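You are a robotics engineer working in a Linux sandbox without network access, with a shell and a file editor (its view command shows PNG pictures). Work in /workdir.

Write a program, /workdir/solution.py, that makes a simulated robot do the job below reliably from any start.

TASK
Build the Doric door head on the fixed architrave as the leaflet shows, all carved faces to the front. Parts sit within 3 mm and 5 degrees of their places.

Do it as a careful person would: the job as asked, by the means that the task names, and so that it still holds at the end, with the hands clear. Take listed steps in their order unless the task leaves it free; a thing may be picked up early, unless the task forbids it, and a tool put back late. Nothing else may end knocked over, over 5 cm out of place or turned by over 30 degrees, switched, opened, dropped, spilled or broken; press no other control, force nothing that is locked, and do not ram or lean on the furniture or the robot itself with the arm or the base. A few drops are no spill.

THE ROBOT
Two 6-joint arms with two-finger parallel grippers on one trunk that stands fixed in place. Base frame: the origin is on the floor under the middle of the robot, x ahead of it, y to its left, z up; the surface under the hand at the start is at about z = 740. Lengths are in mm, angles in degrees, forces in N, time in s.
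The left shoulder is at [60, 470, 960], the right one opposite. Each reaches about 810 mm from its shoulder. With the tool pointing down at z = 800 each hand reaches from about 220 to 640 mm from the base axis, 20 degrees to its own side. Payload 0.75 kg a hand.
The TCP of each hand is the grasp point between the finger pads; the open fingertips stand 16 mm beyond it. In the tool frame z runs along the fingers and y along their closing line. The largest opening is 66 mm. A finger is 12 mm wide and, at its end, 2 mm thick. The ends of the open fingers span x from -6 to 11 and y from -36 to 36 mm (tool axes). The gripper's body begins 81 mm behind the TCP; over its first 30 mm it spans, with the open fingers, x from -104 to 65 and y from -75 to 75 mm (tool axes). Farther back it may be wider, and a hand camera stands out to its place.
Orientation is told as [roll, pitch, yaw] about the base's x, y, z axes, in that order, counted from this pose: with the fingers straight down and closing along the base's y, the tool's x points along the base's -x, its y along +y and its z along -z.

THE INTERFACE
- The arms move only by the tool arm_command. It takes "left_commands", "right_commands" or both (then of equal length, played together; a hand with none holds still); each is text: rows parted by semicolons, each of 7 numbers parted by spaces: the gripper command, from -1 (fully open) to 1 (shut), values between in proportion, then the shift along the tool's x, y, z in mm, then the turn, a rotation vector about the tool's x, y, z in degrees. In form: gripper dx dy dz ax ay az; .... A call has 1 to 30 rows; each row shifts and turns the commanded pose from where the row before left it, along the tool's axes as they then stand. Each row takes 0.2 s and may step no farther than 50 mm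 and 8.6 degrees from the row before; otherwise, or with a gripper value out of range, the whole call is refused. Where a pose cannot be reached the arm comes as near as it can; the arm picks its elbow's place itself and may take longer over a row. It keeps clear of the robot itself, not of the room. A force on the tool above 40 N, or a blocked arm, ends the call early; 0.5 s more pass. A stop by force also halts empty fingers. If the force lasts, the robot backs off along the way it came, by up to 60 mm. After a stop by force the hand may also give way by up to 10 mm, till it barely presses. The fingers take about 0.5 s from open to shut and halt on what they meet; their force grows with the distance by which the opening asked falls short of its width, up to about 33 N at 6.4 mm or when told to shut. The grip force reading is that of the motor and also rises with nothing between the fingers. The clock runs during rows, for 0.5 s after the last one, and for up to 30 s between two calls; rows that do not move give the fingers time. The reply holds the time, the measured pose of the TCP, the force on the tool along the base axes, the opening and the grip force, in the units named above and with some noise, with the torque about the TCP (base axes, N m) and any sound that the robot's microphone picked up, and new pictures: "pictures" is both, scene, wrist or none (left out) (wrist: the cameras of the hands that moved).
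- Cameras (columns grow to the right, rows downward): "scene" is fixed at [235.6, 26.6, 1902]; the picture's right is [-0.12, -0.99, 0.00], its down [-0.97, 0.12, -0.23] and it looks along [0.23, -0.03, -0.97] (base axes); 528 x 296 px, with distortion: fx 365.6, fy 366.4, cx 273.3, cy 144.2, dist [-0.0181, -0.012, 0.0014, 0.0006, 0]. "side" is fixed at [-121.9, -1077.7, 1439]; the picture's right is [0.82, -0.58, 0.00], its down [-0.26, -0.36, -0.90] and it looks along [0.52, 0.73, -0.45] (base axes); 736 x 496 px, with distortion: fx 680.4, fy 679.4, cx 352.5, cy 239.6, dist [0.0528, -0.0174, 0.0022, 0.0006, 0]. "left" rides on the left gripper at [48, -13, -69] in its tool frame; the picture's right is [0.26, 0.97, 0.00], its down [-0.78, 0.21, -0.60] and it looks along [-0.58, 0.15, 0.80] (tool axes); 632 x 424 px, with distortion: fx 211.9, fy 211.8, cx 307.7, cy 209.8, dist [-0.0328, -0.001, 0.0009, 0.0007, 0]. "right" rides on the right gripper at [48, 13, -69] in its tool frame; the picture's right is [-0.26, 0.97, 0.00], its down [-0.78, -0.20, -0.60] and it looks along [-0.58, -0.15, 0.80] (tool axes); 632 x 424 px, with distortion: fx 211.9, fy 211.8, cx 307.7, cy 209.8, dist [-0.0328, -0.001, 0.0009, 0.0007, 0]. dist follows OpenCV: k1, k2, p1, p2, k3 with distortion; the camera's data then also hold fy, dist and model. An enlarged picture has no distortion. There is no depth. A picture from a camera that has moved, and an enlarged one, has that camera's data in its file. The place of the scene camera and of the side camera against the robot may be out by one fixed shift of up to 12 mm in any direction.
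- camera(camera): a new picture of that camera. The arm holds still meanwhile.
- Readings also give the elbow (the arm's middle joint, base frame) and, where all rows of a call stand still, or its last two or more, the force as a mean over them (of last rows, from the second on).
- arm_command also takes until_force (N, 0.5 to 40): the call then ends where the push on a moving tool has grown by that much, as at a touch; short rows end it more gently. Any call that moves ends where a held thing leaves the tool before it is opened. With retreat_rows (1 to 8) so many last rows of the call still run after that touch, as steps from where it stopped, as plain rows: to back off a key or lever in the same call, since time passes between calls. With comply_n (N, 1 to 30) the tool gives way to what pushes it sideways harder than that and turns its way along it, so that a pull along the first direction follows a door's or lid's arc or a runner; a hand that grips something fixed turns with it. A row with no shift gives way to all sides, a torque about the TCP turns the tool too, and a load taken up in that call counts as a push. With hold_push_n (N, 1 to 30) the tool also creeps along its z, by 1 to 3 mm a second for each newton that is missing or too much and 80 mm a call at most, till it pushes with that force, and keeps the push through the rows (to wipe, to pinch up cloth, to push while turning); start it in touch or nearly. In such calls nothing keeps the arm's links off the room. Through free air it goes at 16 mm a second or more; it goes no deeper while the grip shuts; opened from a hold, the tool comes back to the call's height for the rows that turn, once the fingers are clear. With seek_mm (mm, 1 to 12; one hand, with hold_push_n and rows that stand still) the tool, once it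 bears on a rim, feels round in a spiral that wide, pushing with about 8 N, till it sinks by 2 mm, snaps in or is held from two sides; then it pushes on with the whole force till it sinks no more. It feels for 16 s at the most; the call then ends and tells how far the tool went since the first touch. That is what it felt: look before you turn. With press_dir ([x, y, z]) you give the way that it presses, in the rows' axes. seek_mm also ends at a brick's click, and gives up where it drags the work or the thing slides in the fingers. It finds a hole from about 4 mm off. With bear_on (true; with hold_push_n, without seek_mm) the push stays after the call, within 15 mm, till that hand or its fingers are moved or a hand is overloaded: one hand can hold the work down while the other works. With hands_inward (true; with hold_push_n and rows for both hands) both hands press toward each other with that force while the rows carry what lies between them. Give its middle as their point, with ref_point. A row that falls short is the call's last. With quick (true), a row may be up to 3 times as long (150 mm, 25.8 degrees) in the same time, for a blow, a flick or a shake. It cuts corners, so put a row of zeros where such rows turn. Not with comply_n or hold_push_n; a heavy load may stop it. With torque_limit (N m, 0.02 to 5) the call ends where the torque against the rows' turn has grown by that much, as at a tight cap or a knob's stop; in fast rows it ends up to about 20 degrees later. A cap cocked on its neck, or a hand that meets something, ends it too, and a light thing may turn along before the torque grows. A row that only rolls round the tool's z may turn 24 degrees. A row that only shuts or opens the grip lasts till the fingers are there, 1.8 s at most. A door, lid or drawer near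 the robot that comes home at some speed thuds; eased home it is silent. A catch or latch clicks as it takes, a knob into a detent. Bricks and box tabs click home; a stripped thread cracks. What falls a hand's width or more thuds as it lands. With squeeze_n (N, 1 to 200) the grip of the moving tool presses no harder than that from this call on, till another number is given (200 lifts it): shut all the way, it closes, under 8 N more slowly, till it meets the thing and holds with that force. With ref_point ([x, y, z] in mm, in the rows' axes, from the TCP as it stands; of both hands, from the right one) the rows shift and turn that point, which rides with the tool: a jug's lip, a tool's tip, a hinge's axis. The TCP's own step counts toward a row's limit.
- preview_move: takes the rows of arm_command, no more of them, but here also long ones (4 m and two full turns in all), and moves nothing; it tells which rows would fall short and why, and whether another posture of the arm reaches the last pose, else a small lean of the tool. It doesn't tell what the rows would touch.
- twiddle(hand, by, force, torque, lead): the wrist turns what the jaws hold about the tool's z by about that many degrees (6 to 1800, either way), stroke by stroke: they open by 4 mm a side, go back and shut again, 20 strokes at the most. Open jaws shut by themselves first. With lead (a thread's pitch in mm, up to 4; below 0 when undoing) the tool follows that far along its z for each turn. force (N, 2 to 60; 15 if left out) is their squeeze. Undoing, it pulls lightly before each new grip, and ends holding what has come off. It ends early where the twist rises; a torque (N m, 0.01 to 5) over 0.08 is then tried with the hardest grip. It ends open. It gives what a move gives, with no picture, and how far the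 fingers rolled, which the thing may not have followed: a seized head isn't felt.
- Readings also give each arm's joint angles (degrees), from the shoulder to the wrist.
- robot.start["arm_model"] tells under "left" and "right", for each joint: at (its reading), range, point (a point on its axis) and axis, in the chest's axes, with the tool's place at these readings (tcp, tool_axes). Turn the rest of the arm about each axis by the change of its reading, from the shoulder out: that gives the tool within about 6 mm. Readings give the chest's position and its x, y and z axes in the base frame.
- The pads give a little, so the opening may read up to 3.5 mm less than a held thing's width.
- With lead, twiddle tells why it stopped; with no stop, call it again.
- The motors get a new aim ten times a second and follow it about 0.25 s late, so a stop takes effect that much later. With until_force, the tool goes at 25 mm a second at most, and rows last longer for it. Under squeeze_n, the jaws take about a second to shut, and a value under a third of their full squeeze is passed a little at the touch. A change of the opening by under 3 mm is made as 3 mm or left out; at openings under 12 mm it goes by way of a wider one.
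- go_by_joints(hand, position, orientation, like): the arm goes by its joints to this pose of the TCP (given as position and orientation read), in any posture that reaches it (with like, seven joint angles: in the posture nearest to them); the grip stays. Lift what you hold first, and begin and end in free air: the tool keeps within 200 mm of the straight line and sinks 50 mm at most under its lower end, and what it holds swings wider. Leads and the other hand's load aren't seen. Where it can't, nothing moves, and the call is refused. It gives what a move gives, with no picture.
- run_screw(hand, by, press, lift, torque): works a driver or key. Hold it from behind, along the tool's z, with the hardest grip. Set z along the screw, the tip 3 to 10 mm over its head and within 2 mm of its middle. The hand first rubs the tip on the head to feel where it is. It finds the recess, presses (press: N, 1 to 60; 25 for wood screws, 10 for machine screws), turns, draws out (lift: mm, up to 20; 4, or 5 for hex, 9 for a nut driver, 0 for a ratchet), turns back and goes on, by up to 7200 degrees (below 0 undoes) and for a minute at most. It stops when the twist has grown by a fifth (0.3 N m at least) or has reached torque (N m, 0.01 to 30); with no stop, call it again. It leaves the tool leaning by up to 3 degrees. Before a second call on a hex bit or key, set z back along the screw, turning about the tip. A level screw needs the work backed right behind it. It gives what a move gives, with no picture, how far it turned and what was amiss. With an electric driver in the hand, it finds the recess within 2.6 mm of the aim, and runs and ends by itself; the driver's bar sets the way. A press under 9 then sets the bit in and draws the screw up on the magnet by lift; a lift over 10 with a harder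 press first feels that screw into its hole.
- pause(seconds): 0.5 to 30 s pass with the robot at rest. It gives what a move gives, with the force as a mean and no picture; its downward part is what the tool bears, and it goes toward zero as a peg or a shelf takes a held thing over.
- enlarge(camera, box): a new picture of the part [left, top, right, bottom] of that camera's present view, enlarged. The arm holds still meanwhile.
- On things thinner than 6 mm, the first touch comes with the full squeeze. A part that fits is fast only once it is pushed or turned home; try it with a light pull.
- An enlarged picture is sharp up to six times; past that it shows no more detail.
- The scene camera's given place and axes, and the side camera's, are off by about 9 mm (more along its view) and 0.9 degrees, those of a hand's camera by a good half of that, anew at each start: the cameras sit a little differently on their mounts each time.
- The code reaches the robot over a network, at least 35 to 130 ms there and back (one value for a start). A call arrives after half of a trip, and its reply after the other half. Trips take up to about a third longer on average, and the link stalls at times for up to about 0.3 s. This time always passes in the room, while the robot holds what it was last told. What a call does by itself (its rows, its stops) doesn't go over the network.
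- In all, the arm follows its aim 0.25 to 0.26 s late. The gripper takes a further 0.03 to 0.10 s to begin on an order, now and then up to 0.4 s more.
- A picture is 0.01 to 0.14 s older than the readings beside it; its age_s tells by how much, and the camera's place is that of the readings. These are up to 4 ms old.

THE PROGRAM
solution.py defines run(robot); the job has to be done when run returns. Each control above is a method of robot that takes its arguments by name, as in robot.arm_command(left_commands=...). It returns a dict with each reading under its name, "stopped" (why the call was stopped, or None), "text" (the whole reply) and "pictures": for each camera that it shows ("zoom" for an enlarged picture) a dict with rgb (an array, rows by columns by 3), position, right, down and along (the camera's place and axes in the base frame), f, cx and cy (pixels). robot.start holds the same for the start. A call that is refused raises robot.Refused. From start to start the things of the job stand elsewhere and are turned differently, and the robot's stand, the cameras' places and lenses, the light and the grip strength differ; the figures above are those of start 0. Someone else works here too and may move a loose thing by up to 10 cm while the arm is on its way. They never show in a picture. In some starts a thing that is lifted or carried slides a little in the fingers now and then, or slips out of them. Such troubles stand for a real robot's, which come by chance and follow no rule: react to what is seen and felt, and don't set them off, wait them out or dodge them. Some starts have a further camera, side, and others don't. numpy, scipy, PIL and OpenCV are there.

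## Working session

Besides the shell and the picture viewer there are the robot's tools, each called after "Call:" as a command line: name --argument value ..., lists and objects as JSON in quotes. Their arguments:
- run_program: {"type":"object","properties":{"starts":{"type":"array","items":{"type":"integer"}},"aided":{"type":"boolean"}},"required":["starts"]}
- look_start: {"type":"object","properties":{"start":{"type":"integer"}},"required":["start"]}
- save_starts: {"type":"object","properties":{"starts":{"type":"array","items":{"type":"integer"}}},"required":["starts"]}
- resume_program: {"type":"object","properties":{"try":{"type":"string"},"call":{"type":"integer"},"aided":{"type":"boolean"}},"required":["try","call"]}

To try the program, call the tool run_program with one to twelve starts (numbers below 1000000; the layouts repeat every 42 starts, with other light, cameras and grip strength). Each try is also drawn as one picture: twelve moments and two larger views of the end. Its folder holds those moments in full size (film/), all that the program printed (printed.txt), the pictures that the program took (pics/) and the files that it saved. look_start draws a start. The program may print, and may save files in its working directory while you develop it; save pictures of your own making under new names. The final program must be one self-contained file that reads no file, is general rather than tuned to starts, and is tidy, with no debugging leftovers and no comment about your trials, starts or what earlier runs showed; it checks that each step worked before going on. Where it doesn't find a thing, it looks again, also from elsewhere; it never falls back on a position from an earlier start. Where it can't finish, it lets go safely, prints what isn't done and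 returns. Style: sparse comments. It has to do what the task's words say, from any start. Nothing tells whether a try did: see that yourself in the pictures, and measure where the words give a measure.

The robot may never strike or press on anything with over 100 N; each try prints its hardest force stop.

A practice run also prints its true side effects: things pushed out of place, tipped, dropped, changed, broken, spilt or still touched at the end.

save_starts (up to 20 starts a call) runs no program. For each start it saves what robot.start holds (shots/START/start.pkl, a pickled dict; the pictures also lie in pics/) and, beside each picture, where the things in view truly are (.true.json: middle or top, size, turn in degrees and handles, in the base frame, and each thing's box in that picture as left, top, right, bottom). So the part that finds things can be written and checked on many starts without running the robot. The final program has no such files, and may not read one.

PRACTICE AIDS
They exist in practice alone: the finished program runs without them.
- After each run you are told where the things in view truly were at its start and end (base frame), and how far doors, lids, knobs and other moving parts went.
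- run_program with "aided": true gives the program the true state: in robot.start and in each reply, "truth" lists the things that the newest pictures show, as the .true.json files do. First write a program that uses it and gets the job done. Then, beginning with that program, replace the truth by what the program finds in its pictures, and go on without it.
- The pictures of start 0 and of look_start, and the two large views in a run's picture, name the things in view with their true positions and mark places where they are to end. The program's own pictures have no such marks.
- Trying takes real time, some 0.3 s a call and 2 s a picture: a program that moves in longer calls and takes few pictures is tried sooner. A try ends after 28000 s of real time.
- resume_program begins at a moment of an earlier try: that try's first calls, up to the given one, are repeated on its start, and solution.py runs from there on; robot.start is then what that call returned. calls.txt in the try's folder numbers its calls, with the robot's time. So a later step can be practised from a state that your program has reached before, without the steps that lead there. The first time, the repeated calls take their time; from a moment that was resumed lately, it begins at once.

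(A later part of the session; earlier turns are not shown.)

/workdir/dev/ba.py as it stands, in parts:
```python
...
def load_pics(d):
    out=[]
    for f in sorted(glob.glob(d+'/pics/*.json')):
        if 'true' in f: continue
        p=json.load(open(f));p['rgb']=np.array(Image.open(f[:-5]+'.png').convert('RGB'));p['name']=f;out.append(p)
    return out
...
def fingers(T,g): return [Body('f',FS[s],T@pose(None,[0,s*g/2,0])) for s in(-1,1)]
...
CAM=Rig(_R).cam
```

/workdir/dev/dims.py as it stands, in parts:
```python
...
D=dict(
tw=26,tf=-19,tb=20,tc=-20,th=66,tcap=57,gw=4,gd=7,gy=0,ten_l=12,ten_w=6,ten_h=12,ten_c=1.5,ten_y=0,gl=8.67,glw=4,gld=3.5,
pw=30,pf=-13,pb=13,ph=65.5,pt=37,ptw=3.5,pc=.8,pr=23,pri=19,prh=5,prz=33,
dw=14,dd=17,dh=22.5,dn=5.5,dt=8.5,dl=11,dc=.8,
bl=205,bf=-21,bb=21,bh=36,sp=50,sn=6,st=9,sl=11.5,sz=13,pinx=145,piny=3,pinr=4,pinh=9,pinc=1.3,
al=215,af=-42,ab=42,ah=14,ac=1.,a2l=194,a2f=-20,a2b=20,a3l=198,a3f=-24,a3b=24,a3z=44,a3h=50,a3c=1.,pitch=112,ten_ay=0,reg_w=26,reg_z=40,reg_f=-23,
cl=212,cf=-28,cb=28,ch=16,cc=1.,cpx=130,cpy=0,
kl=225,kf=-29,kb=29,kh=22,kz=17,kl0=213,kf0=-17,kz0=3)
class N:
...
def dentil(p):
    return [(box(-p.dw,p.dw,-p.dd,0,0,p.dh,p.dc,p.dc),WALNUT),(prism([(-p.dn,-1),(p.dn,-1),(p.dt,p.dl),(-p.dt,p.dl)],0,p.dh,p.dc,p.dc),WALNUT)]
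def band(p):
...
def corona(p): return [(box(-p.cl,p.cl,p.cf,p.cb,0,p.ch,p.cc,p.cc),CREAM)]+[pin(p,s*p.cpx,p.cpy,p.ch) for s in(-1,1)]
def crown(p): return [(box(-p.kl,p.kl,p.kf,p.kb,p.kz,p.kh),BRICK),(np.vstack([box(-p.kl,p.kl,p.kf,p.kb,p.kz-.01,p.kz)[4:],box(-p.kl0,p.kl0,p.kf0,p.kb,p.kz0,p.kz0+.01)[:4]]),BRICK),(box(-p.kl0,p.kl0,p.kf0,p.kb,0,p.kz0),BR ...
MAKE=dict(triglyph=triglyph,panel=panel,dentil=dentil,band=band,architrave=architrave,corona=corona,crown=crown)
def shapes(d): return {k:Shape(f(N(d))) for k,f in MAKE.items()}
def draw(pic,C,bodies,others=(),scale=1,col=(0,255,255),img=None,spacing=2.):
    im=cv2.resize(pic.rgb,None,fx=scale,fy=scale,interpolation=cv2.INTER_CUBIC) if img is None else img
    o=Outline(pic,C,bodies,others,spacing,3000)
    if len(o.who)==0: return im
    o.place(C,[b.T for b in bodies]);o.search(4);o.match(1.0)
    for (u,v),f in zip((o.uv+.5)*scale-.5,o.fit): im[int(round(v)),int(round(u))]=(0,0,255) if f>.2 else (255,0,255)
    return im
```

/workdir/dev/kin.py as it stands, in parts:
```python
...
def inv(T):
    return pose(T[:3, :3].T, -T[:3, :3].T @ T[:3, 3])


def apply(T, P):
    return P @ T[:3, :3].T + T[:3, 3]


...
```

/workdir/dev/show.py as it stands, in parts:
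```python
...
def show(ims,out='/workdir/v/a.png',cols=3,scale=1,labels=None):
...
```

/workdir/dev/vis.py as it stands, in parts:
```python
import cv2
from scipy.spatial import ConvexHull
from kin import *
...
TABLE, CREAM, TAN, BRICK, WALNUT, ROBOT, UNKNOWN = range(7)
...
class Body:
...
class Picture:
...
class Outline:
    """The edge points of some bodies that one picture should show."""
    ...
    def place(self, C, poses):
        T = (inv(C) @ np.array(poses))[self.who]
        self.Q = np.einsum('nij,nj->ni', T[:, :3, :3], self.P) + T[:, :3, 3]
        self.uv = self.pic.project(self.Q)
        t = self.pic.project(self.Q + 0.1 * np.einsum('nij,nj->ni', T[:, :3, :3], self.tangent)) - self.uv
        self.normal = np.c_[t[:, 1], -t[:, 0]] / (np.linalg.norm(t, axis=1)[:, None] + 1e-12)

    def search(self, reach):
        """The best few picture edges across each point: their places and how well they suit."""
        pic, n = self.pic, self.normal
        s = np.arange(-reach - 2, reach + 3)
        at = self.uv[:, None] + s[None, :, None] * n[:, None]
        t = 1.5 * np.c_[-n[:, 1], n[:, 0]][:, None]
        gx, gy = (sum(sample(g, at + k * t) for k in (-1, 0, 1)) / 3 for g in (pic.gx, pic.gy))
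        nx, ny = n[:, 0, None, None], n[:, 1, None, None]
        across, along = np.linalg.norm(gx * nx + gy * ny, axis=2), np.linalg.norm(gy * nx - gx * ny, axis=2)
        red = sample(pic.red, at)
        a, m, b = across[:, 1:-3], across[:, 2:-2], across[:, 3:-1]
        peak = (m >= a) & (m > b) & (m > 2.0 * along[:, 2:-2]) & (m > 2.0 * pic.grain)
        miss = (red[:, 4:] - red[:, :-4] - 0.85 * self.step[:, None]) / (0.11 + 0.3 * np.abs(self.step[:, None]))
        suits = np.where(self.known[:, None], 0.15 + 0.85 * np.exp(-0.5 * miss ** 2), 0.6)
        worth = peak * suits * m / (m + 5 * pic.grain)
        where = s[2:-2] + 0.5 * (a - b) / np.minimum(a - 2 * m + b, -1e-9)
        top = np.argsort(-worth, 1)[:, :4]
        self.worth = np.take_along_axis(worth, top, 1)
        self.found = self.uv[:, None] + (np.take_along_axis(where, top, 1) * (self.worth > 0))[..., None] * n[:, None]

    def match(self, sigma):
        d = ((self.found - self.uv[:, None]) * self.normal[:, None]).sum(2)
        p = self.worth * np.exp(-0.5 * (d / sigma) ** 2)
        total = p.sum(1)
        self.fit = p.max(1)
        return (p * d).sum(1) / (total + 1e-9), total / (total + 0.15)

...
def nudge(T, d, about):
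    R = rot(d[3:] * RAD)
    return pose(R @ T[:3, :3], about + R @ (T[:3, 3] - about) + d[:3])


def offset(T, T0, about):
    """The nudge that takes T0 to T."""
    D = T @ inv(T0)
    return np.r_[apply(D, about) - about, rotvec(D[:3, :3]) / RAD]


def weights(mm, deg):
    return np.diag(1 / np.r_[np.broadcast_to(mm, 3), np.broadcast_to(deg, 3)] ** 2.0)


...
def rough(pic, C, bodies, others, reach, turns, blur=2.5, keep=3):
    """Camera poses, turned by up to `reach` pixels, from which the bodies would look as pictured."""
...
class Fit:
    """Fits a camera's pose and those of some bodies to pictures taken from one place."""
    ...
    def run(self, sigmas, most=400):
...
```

View /workdir/v/a.png

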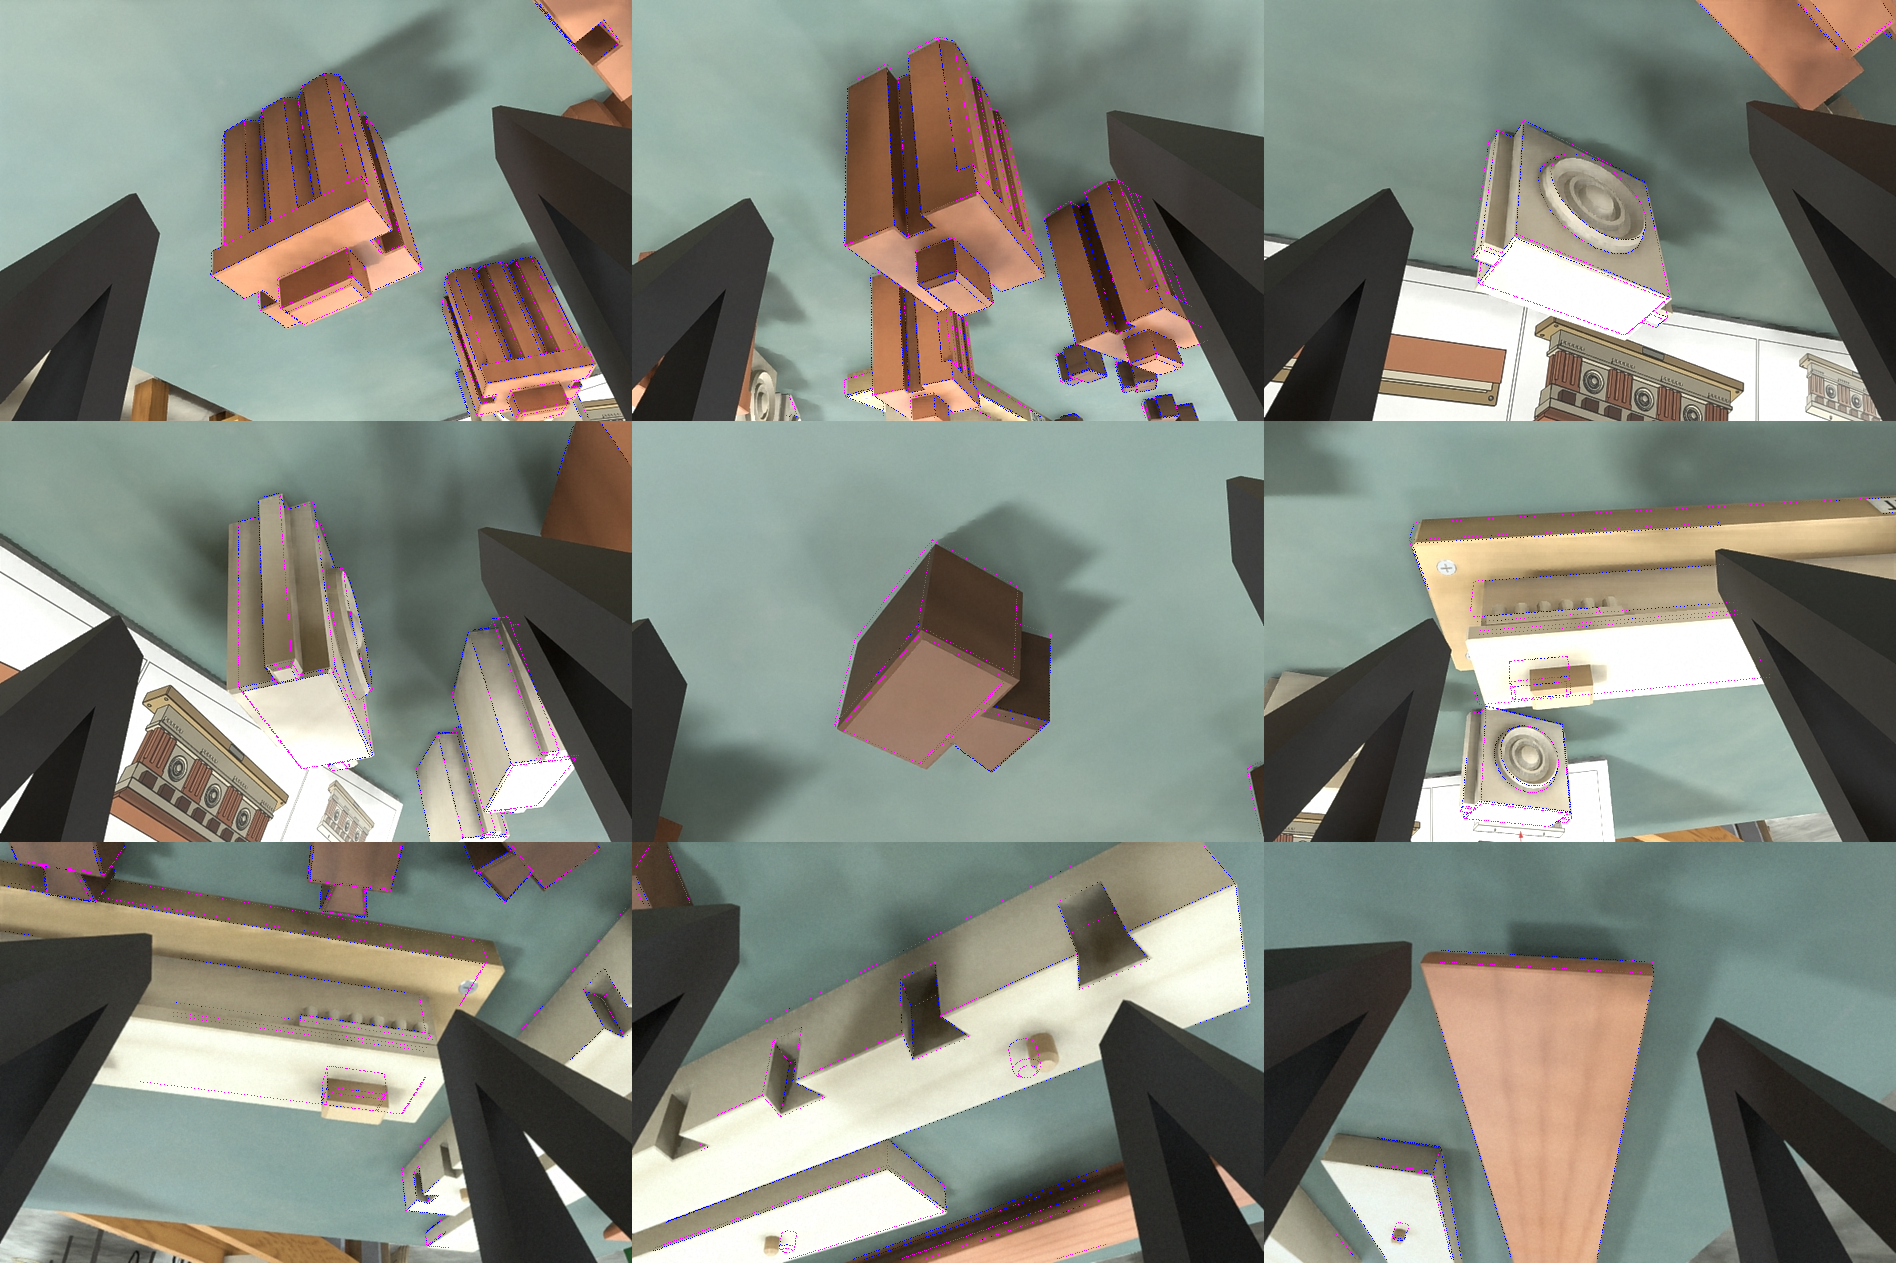

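```bash
cd /workdir; cat >> dev/ba.py <<'E'
def bundle(G,Bs,D,fixed,sigmas,cshift=0.0,verbose=True):
    "G: list of [cam,pics,C]; Bs: list of [kind,T,prior T,prior W]"
    names=[k for k in D if k not in fixed];D0=dict(D)
    nc,nb=len(G),len(Bs);n=6*nc+6*nb+len(names)
    for sigma in sigmas:
        S=shapes(D);B=[Body(b[0],S[b[0]],b[1]) for b in Bs]
        dC={}
        for k,f in MAKE.items():
            for i,nm in enumerate(names):
                d=(np.vstack([v for v,_ in f(N({**D,nm:D[nm]+.01}))])-S[k].corners)/.01
                if np.abs(d).max()>1e-6: dC[k,i]=d
        H=np.zeros((n,n));g=np.zeros(n);sc=[]
        for ci,(cam,pics,C) in enumerate(G):
            oth=fingers(C@inv(CAM[cam]),70)+fingers(C@inv(CAM[cam]),62) if cam in CAM else []
            for p in pics:
                o=Outline(p,C,B,oth,3.,900)
                if len(o.who)==0: continue
                o.place(C,[b.T for b in B]);mmpx=o.Q[:,2]/p.f[0]
                s=max(sigma/np.median(mmpx),.7);s=min(s,6);o.search(int(2.5*s+2));d,w=o.match(s);sc.append(o.fit.mean())
                w=w/s**2/4*np.where(mmpx>.6,.1,1)
                pull,X=o.pull()@C[:3,:3].T,apply(C,o.Q);J=np.zeros((len(d),n))
                J[:,6*ci:6*ci+6]=-np.c_[pull,np.cross(X-C[:3,3],pull)*RAD]
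                for k in np.unique(o.who):
                    m=o.who==k;b=B[k];J[m,6*nc+6*k:6*nc+6*k+6]=np.c_[pull[m],np.cross(X[m]-b.T[:3,3],pull[m])*RAD]
                    e=b.shape.edge[o.index[m]];pl=pull[m]@b.T[:3,:3]
                    for (kk,i),dd in dC.items():
                        if kk==b.kind: J[m,6*nc+6*nb+i]=(pl*(dd[e[:,0].astype(int)]*(1-e[:,9:10])+dd[e[:,1].astype(int)]*e[:,9:10])).sum(1)
                H+=J.T@(J*w[:,None]);g+=J.T@(w*d)
            H[6*ci:6*ci+6,6*ci:6*ci+6]+=weights(3,1)
        for k,b in enumerate(Bs):
            a=6*nc+6*k;H[a:a+6,a:a+6]+=b[3];g[a:a+6]-=b[3]@offset(b[1],b[2],b[1][:3,3])
        for i,nm in enumerate(names): H[6*nc+6*nb+i,6*nc+6*nb+i]+=1/1.5**2
        d=np.linalg.solve(H,g)*1.3;sd=np.sqrt(np.diag(np.linalg.inv(H)))
        for ci in range(nc): G[ci][2]=nudge(G[ci][2],d[6*ci:6*ci+6],G[ci][2][:3,3])
        for k,b in enumerate(Bs): b[1]=nudge(b[1],d[6*nc+6*k:6*nc+6*k+6],b[1][:3,3])
        for i,nm in enumerate(names):
            D[nm]+=d[6*nc+6*nb+i]
            if nm in('ten_c','pc','dc','pinc','ac','a3c','cc'): D[nm]=max(D[nm],.2)
    print('score %.3f'%np.mean(sc),' '.join('%s=%.2f(%.2f)'%(nm,D[nm],sd[6*nc+6*nb+i]) for i,nm in enumerate(names)))
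E
cat > /tmp/t.py <<'E'
import sys;sys.path.insert(0,'/workdir/dev')
from ba import *
out,Bs=pickle.load(open('/workdir/dev/ba0.pkl','rb'))
G=[[c,[Picture(p) for p in ps],C] for c,ps,C in out]
Bs=[[k,T,T,weights([1,1,.001],[.001,.001,.5]) if i<16 else weights([20,20,.001],[.001,.001,5])] for i,(k,T) in enumerate(Bs)]
D.update(pinx=150,a3h=54,a3z=48,reg_z=44,pitch=110,cpx=135,al=218,tc=-20,tf=-19.5)
t=time.time()
bundle(G,Bs,D,['gy','ten_ay','bb','cb','kb','bl','tw','ptw0'],[2]*6+[1.4]*5+[1]*5+[.7]*4+[.5]*4+[.3]*6);print(time.time()-t)
pickle.dump(([(c,o[1],C) for (c,_,C),o in zip(G,out)],Bs,D),open('/workdir/dev/ba1.pkl','wb'))
S=shapes(D);B=[Body(b[0],S[b[0]],b[1]) for b in Bs]
show([draw(G[i+2][1][1],G[i+2][2],B) for i in(5,8,10,11,12,13,14,19,22)],cols=3)
E
python3 /tmp/t.py
```

```text
score 0.526 tf=-20.04(0.03) tb=20.02(0.03) tc=-20.01(0.04) th=65.46(0.05) tcap=55.79(0.09) gw=4.23(0.02) gd=6.32(0.04) ten_l=11.95(0.03) ten_w=5.98(0.02) ten_h=10.82(0.03) ten_c=0.20(0.02) ten_y=0.05(0.03) gl=8.72(0.02) glw=4.11(0.02) gld=4.15(0.03) pw=30.53(0.04) pf=-10.96(0.04) pb=17.22(0.05) ph=63.84(0.06) pt=36.95(0.06) ptw=3.96(0.03) pc=0.20(0.03) pr=22.39(0.09) pri=17.85(0.07) prh=4.82(0.05) prz=31.89(0.10) dw=14.06(0.02) dd=17.72(0.03) dh=21.28(0.03) dn=5.38(0.06) dt=8.55(0.04) dl=9.77(0.03) dc=0.20(0.02) bf=-20.96(0.04) bh=34.65(0.04) sp=49.98(0.01) sn=5.89(0.03) st=9.12(0.05) sl=9.88(0.04) sz=12.07(0.07) pinx=149.89(0.07) piny=3.08(0.06) pinr=3.99(0.04) pinh=9.15(0.09) pinc=1.45(0.07) al=225.05(0.09) af=-40.37(0.05) ab=39.89(0.07) ah=16.59(0.04) ac=0.20(0.02) a2l=199.11(0.12) a2f=-19.26(0.07) a2b=20.80(0.21) a3l=203.95(0.09) a3f=-25.23(0.04) a3b=19.75(0.05) a3z=50.80(0.06) a3h=56.96(0.04) a3c=0.20(0.03) pitch=113.94(0.06) reg_w=25.71(1.50) reg_z=48.47(0.90) reg_f=-22.58(1.47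) cl=212.57(0.32) cf=-30.08(0.08) ch=16.12(0.06) cc=0.20(0.03) cpx=126.32(0.40) cpy=-0.13(0.29) kl=226.62(0.29) kf=-29.36(0.11) kh=23.79(0.09) kz=18.27(0.09) kl0=211.82(0.51) kf0=-17.29(0.18) kz0=2.57(0.10)
84.82445454597473
```

View /workdir/v/a.png

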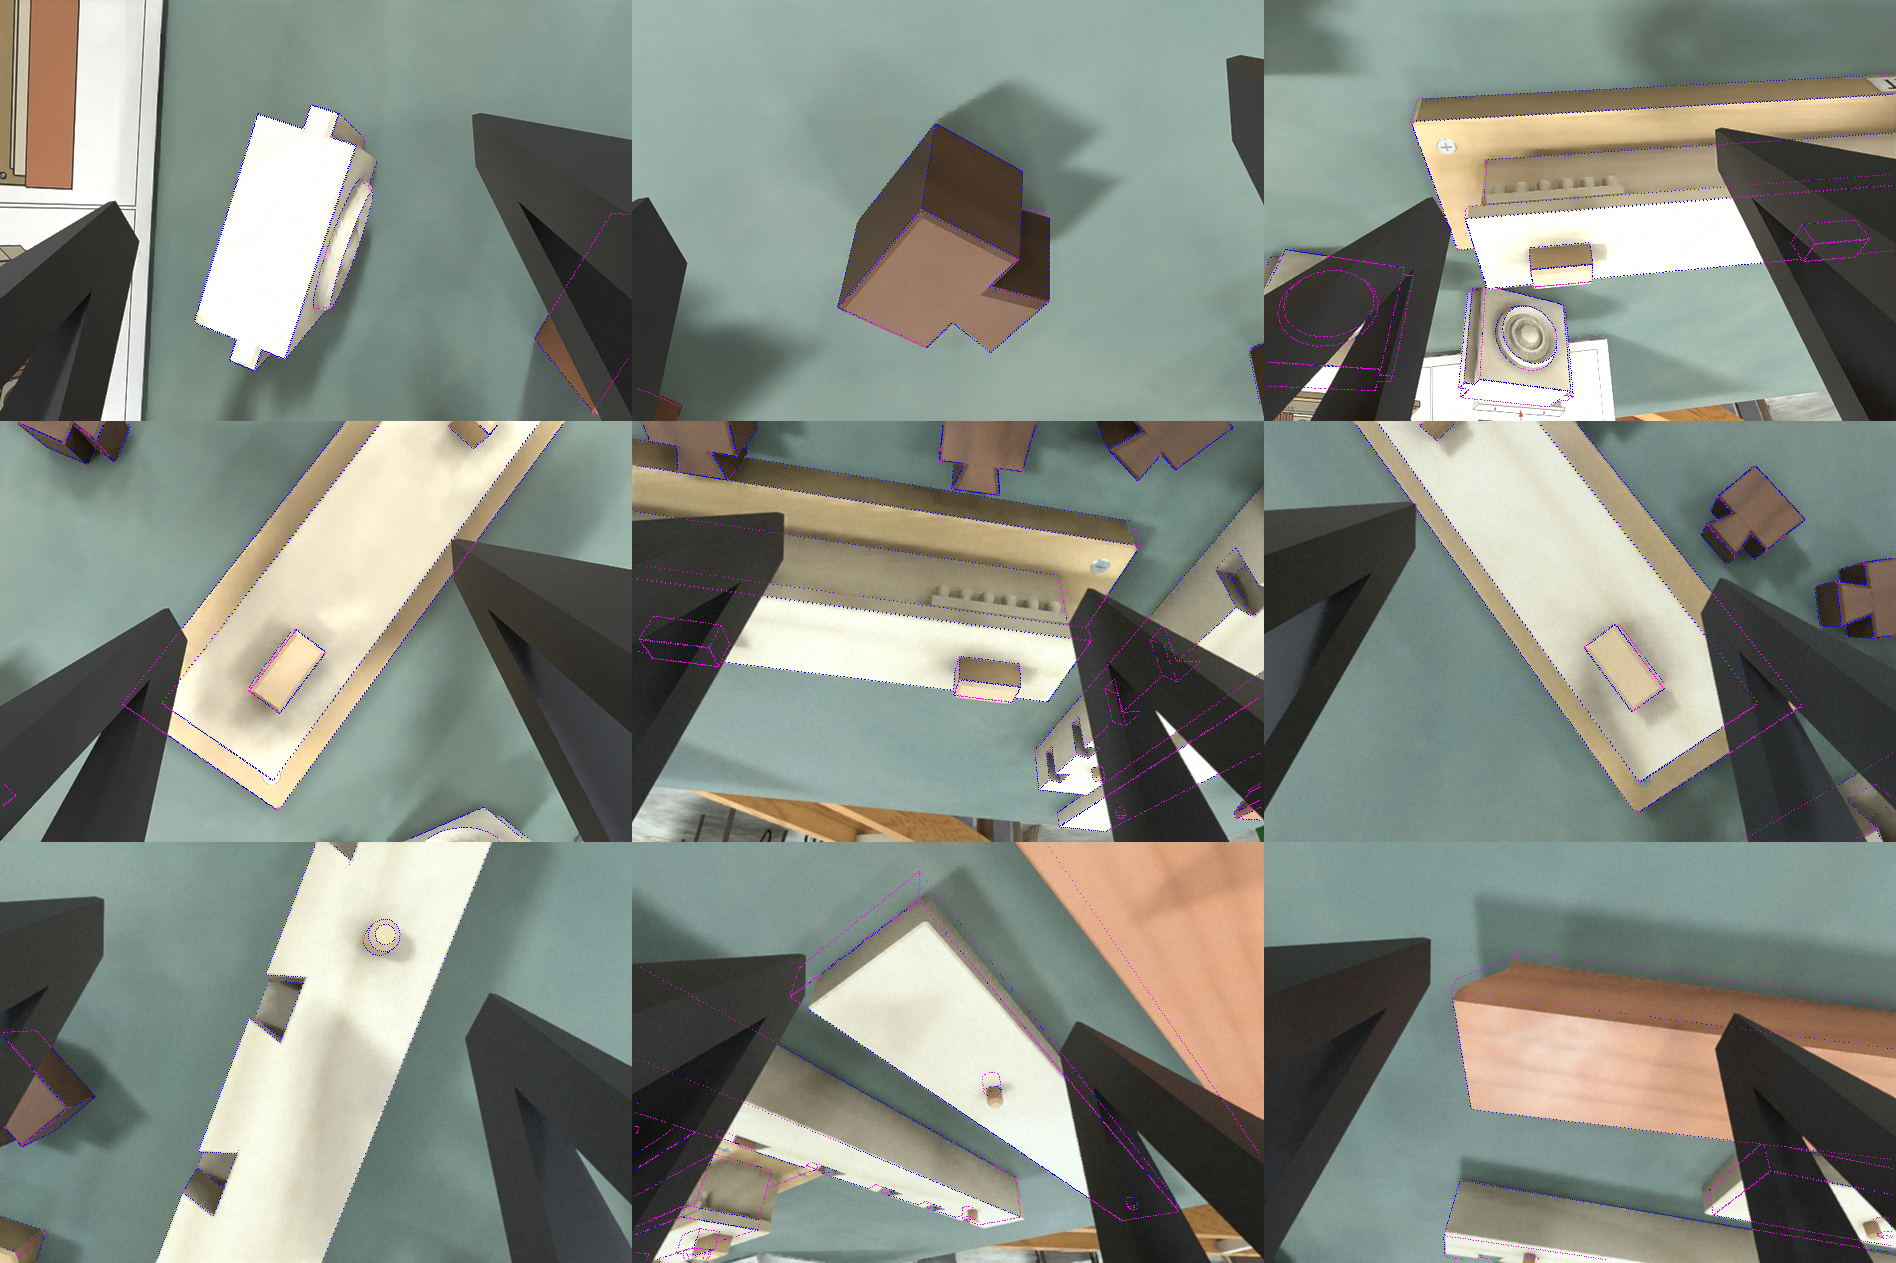

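```bash
cd /workdir; python3 - <<'E'
import sys;sys.path.insert(0,'/workdir/dev')
from ba import *
L=pickle.load(open('/workdir/runs/005_start0/log.pkl','rb'))
def cr(im,x,y,w=120,h=80): return cv2.resize(im[y:y+h,x:x+w],(600,400),interpolation=cv2.INTER_CUBIC)
P=load_pics('/workdir/runs/002_start0');g=lambda n:[p for p in P if n in p['name']][0]['rgb']
L6=pickle.load(open('/workdir/runs/006_start0/log.pkl','rb'))
show([cr(L[53]['pic']['rgb'],150,190),cr(g('011_'),400,45),cr(L6[1]['pic']['rgb'],70,125),cr(g('011_'),610,75),cr(g('009_'),330,120,150,100),cr(g('009_'),400,215,150,100)],cols=3)
E
```

```text
(no output)
```

View /workdir/v/a.png

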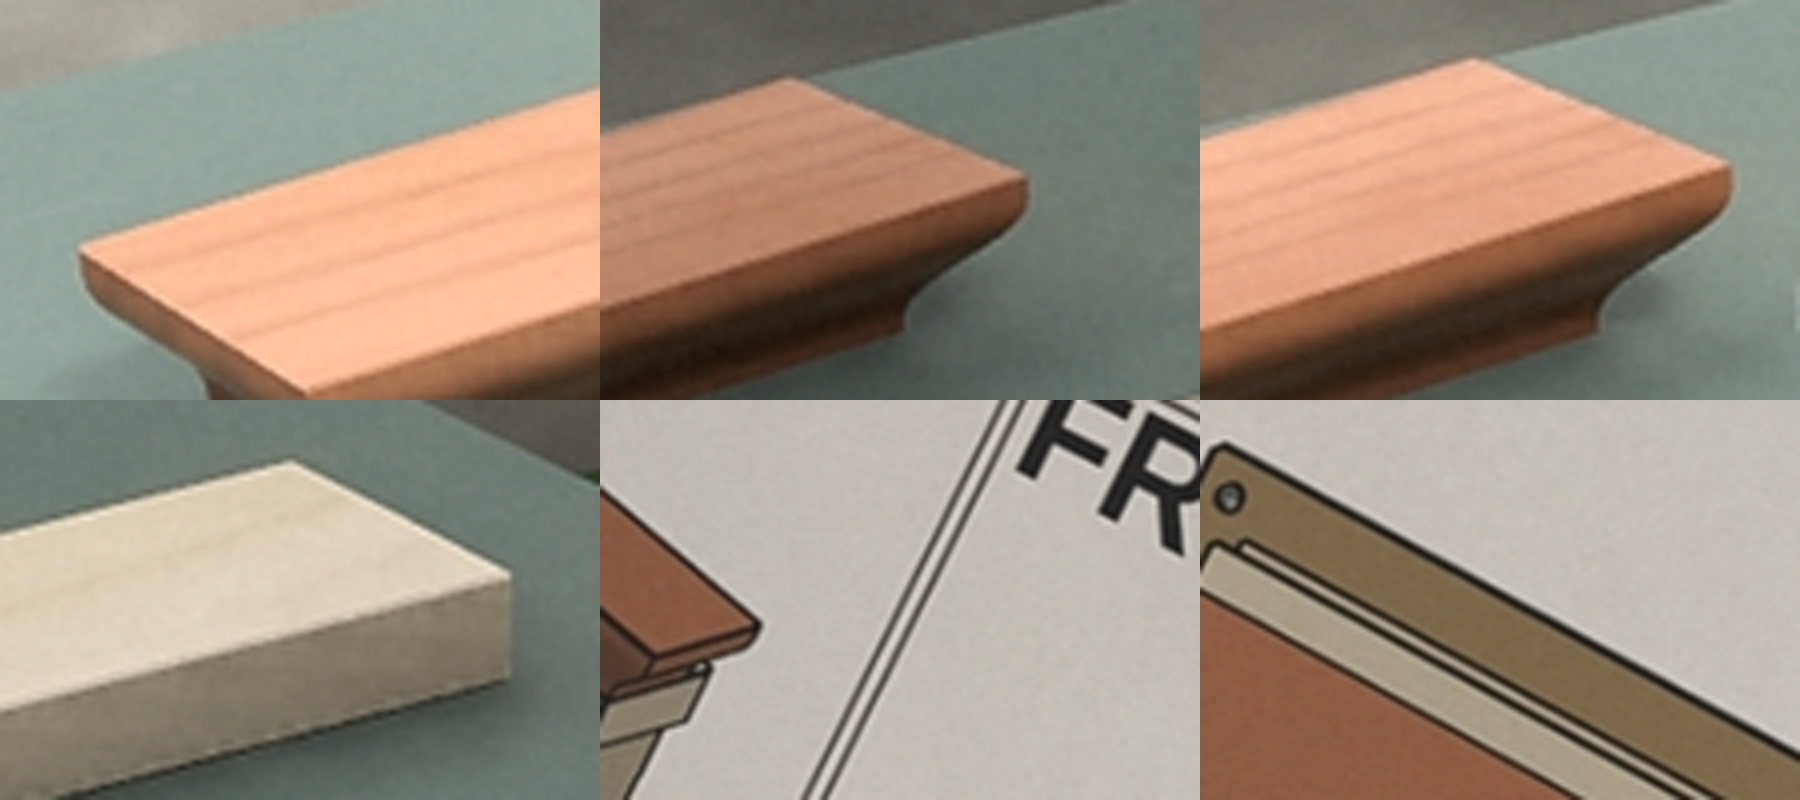

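```bash
cd /workdir; python3 - <<'E'
s=open('dev/vis.py').read()
s=s.replace("from scipy.spatial import ConvexHull","from scipy.spatial import ConvexHull, cKDTree")
s=s.replace("""        self.found = self.uv[:, None] + (np""","""        self.rivals = np.tile([-99.0, 99.0], (len(n), 1))
        if len(n) > 12:
            _, j = cKDTree(self.uv).query(self.uv, 12)
            apart = ((self.uv[j] - self.uv[:, None]) * n[:, None]).sum(2)
            beside = (np.abs((n[j] * n[:, None]).sum(2)) > 0.985) & (np.linalg.norm(self.uv[j] - self.uv[:, None], axis=2) < 20)
            self.rivals = np.c_[np.where(beside & (apart < -0.5), apart, -99).max(1), np.where(beside & (apart > 0.5), apart, 99).min(1)]
        self.found = self.uv[:, None] + (np""")
s=s.replace("""        p = self.worth * np.exp(-0.5 * (d / sigma) ** 2)
""","""        near = np.exp(-0.5 * (d / sigma) ** 2)
        rivals = np.exp(-0.5 * ((d[..., None] - self.rivals[:, None]) / sigma) ** 2).sum(2)
        p = self.worth * near
""").replace("""        return (p * d).sum(1) / (total + 1e-9), total / (total + 0.15)""","""        p *= near / (near + rivals + 1e-12)
        own = p.sum(1)
        return (p * d).sum(1) / (own + 1e-9), own / (total + 0.15)""")
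open('dev/vis.py','w').write(s)
s=open('dev/dims.py').read()
a=s.index("def crown");b=s.index("MAKE=")
s=s[:a]+'''def crown(p):
    zs=[0,4,8,12,16,20,p.kh];es=[p.e0,p.e0-.3,p.e2,p.e3,p.e4,p.e5,0]
    ring=[np.array([(x,y,z) for x in(-p.kl+e,p.kl-e) for y in(p.kf+e,p.kb)]) for z,e in zip(zs,es)]
    return [(np.vstack(ring[:2]),BRICK),(np.vstack(ring[1:3]),BRICK),(np.vstack(ring[2:]),BRICK)]
'''+s[b:]
s=s.replace("kz=17,kl0=213,kf0=-17,kz0=3","e0=17,e2=14,e3=8.5,e4=3.5,e5=.6").replace("(-p.dn,-1),(p.dn,-1)","(-p.dn+.3,-1),(p.dn-.3,-1)")
open('dev/dims.py','w').write(s)
E
cat > /tmp/t.py <<'E'
import sys;sys.path.insert(0,'/workdir/dev')
from ba import *
out,Bs,D1=pickle.load(open('/workdir/dev/ba1.pkl','rb'))
D.update({k:v for k,v in D1.items() if k in D})
D.update(ten_c=1.5,ten_h=12,pc=.8,ph=65,dc=.8,dh=22,ac=1,a3c=.8,cc=1,ch=17,a3h=57.5,ah=17,pt=37)
G=[[c,[Picture(p) for p in ps],C] for c,ps,C in out]
S=shapes(D);B=[Body(b[0],S[b[0]],b[1]) for b in Bs]
flat=weights([.5,.5,.01],[.01,.01,.3]);free=weights([3,3,.01],[.01,.01,.5])
for g in G[19:]:
    C=g[1][0].given;best=None
    for C1 in rough(g[1][0],C,B,fingers(C@inv(CAM['left']),66),30,[(r,b) for r in(-4,-2,0,2,4) for b in (-12,-6,0,6,12)],keep=6):
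        f=Fit(g[1][:1],C1,B,fingers(C1@inv(CAM['left']),66),(C,weights(15,4)),{k:(B[k].T,flat if k<17 else free) for k in range(len(B))}).run([6,4,3,2,1.5,1],200)
        if best is None or f.score>best.score: best=f
    print('%.2f'%best.score,offset(best.C,C,C[:3,3]),offset(g[2],C,C[:3,3]));g[2]=best.C
bundle(G,Bs,D,['gy','ten_ay','bb','cb','kb','bl','tw'],[1.5]*4+[1]*4+[.6]*4+[.3]*5+[.15]*6)
pickle.dump(([(c,o[1],C) for (c,_,C),o in zip(G,out)],Bs,D),open('/workdir/dev/ba2.pkl','wb'))
S=shapes(D);B=[Body(b[0],S[b[0]],b[1]) for b in Bs]
show([draw(G[i+2][1][1],G[i+2][2],B) for i in(8,17,18,19,21,22)],cols=3)
E
python3 /tmp/t.py
```

```text
0.49 [ 3.18 10.41 -4.8  -2.2   0.9  -1.28] [ 3.11  9.87 -4.55 -1.99  0.83 -1.39]
0.55 [ 2.56  9.14 -5.65 -3.9   0.2  -1.65] [ 2.89  8.63 -5.37 -3.7   0.33 -1.7 ]
0.58 [ 7.08  3.21 -4.89 -1.38  0.34 -0.92] [ 13.21   0.51 -12.3   -2.71  -0.48  -0.3 ]
0.50 [ 4.85  8.32 -4.43 -0.94  0.42 -0.62] [ 4.47  7.44 -4.67 -0.82  0.34 -0.61]
0.52 [ 0.31  9.87 -4.23 -1.07  1.11 -0.65] [-0.76  9.44 -4.65 -0.93  1.04 -0.7 ]
0.36 [ 3.64 -4.47 -7.85 -2.55  0.03 -0.64] [  0.32 -10.65 -16.26  -3.34  -0.62  -0.53]
score 0.531 tf=-20.01(0.03) tb=20.02(0.03) tc=-19.99(0.03) th=65.41(0.05) tcap=55.74(0.08) gw=4.24(0.02) gd=6.32(0.04) ten_l=11.96(0.02) ten_w=5.99(0.02) ten_h=12.32(0.03) ten_c=1.49(0.02) ten_y=0.06(0.03) gl=8.71(0.02) glw=4.15(0.02) gld=4.10(0.03) pw=30.52(0.04) pf=-11.01(0.04) pb=17.18(0.04) ph=63.90(0.06) pt=36.85(0.05) ptw=3.95(0.03) pc=0.20(0.03) pr=22.34(0.09) pri=17.83(0.06) prh=4.82(0.04) prz=31.93(0.09) dw=14.08(0.02) dd=17.78(0.03) dh=21.33(0.04) dn=5.51(0.05) dt=8.56(0.03) dl=9.67(0.03) dc=0.20(0.02) bf=-20.99(0.04) bh=34.68(0.04) sp=49.98(0.01) sn=5.91(0.02) st=9.03(0.04) sl=9.91(0.04) sz=12.12(0.07) pinx=149.89(0.06) piny=3.05(0.06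) pinr=4.00(0.04) pinh=9.18(0.09) pinc=1.44(0.06) al=225.07(0.09) af=-40.36(0.05) ab=39.89(0.07) ah=16.58(0.04) ac=0.20(0.03) a2l=199.12(0.12) a2f=-19.25(0.07) a2b=20.79(0.20) a3l=203.88(0.09) a3f=-25.18(0.05) a3b=19.79(0.05) a3z=50.74(0.06) a3h=56.95(0.05) a3c=0.20(0.03) pitch=113.96(0.06) reg_w=25.60(1.49) reg_z=48.28(0.89) reg_f=-22.50(1.47) cl=212.51(0.32) cf=-29.85(0.08) ch=16.31(0.06) cc=0.20(0.04) cpx=125.33(0.40) cpy=-1.20(0.27) kl=226.49(0.31) kf=-28.77(0.10) kh=24.73(0.08) e0=12.81(0.10) e2=14.95(0.70) e3=12.47(1.50) e4=2.86(0.12) e5=-0.25(0.07)
```

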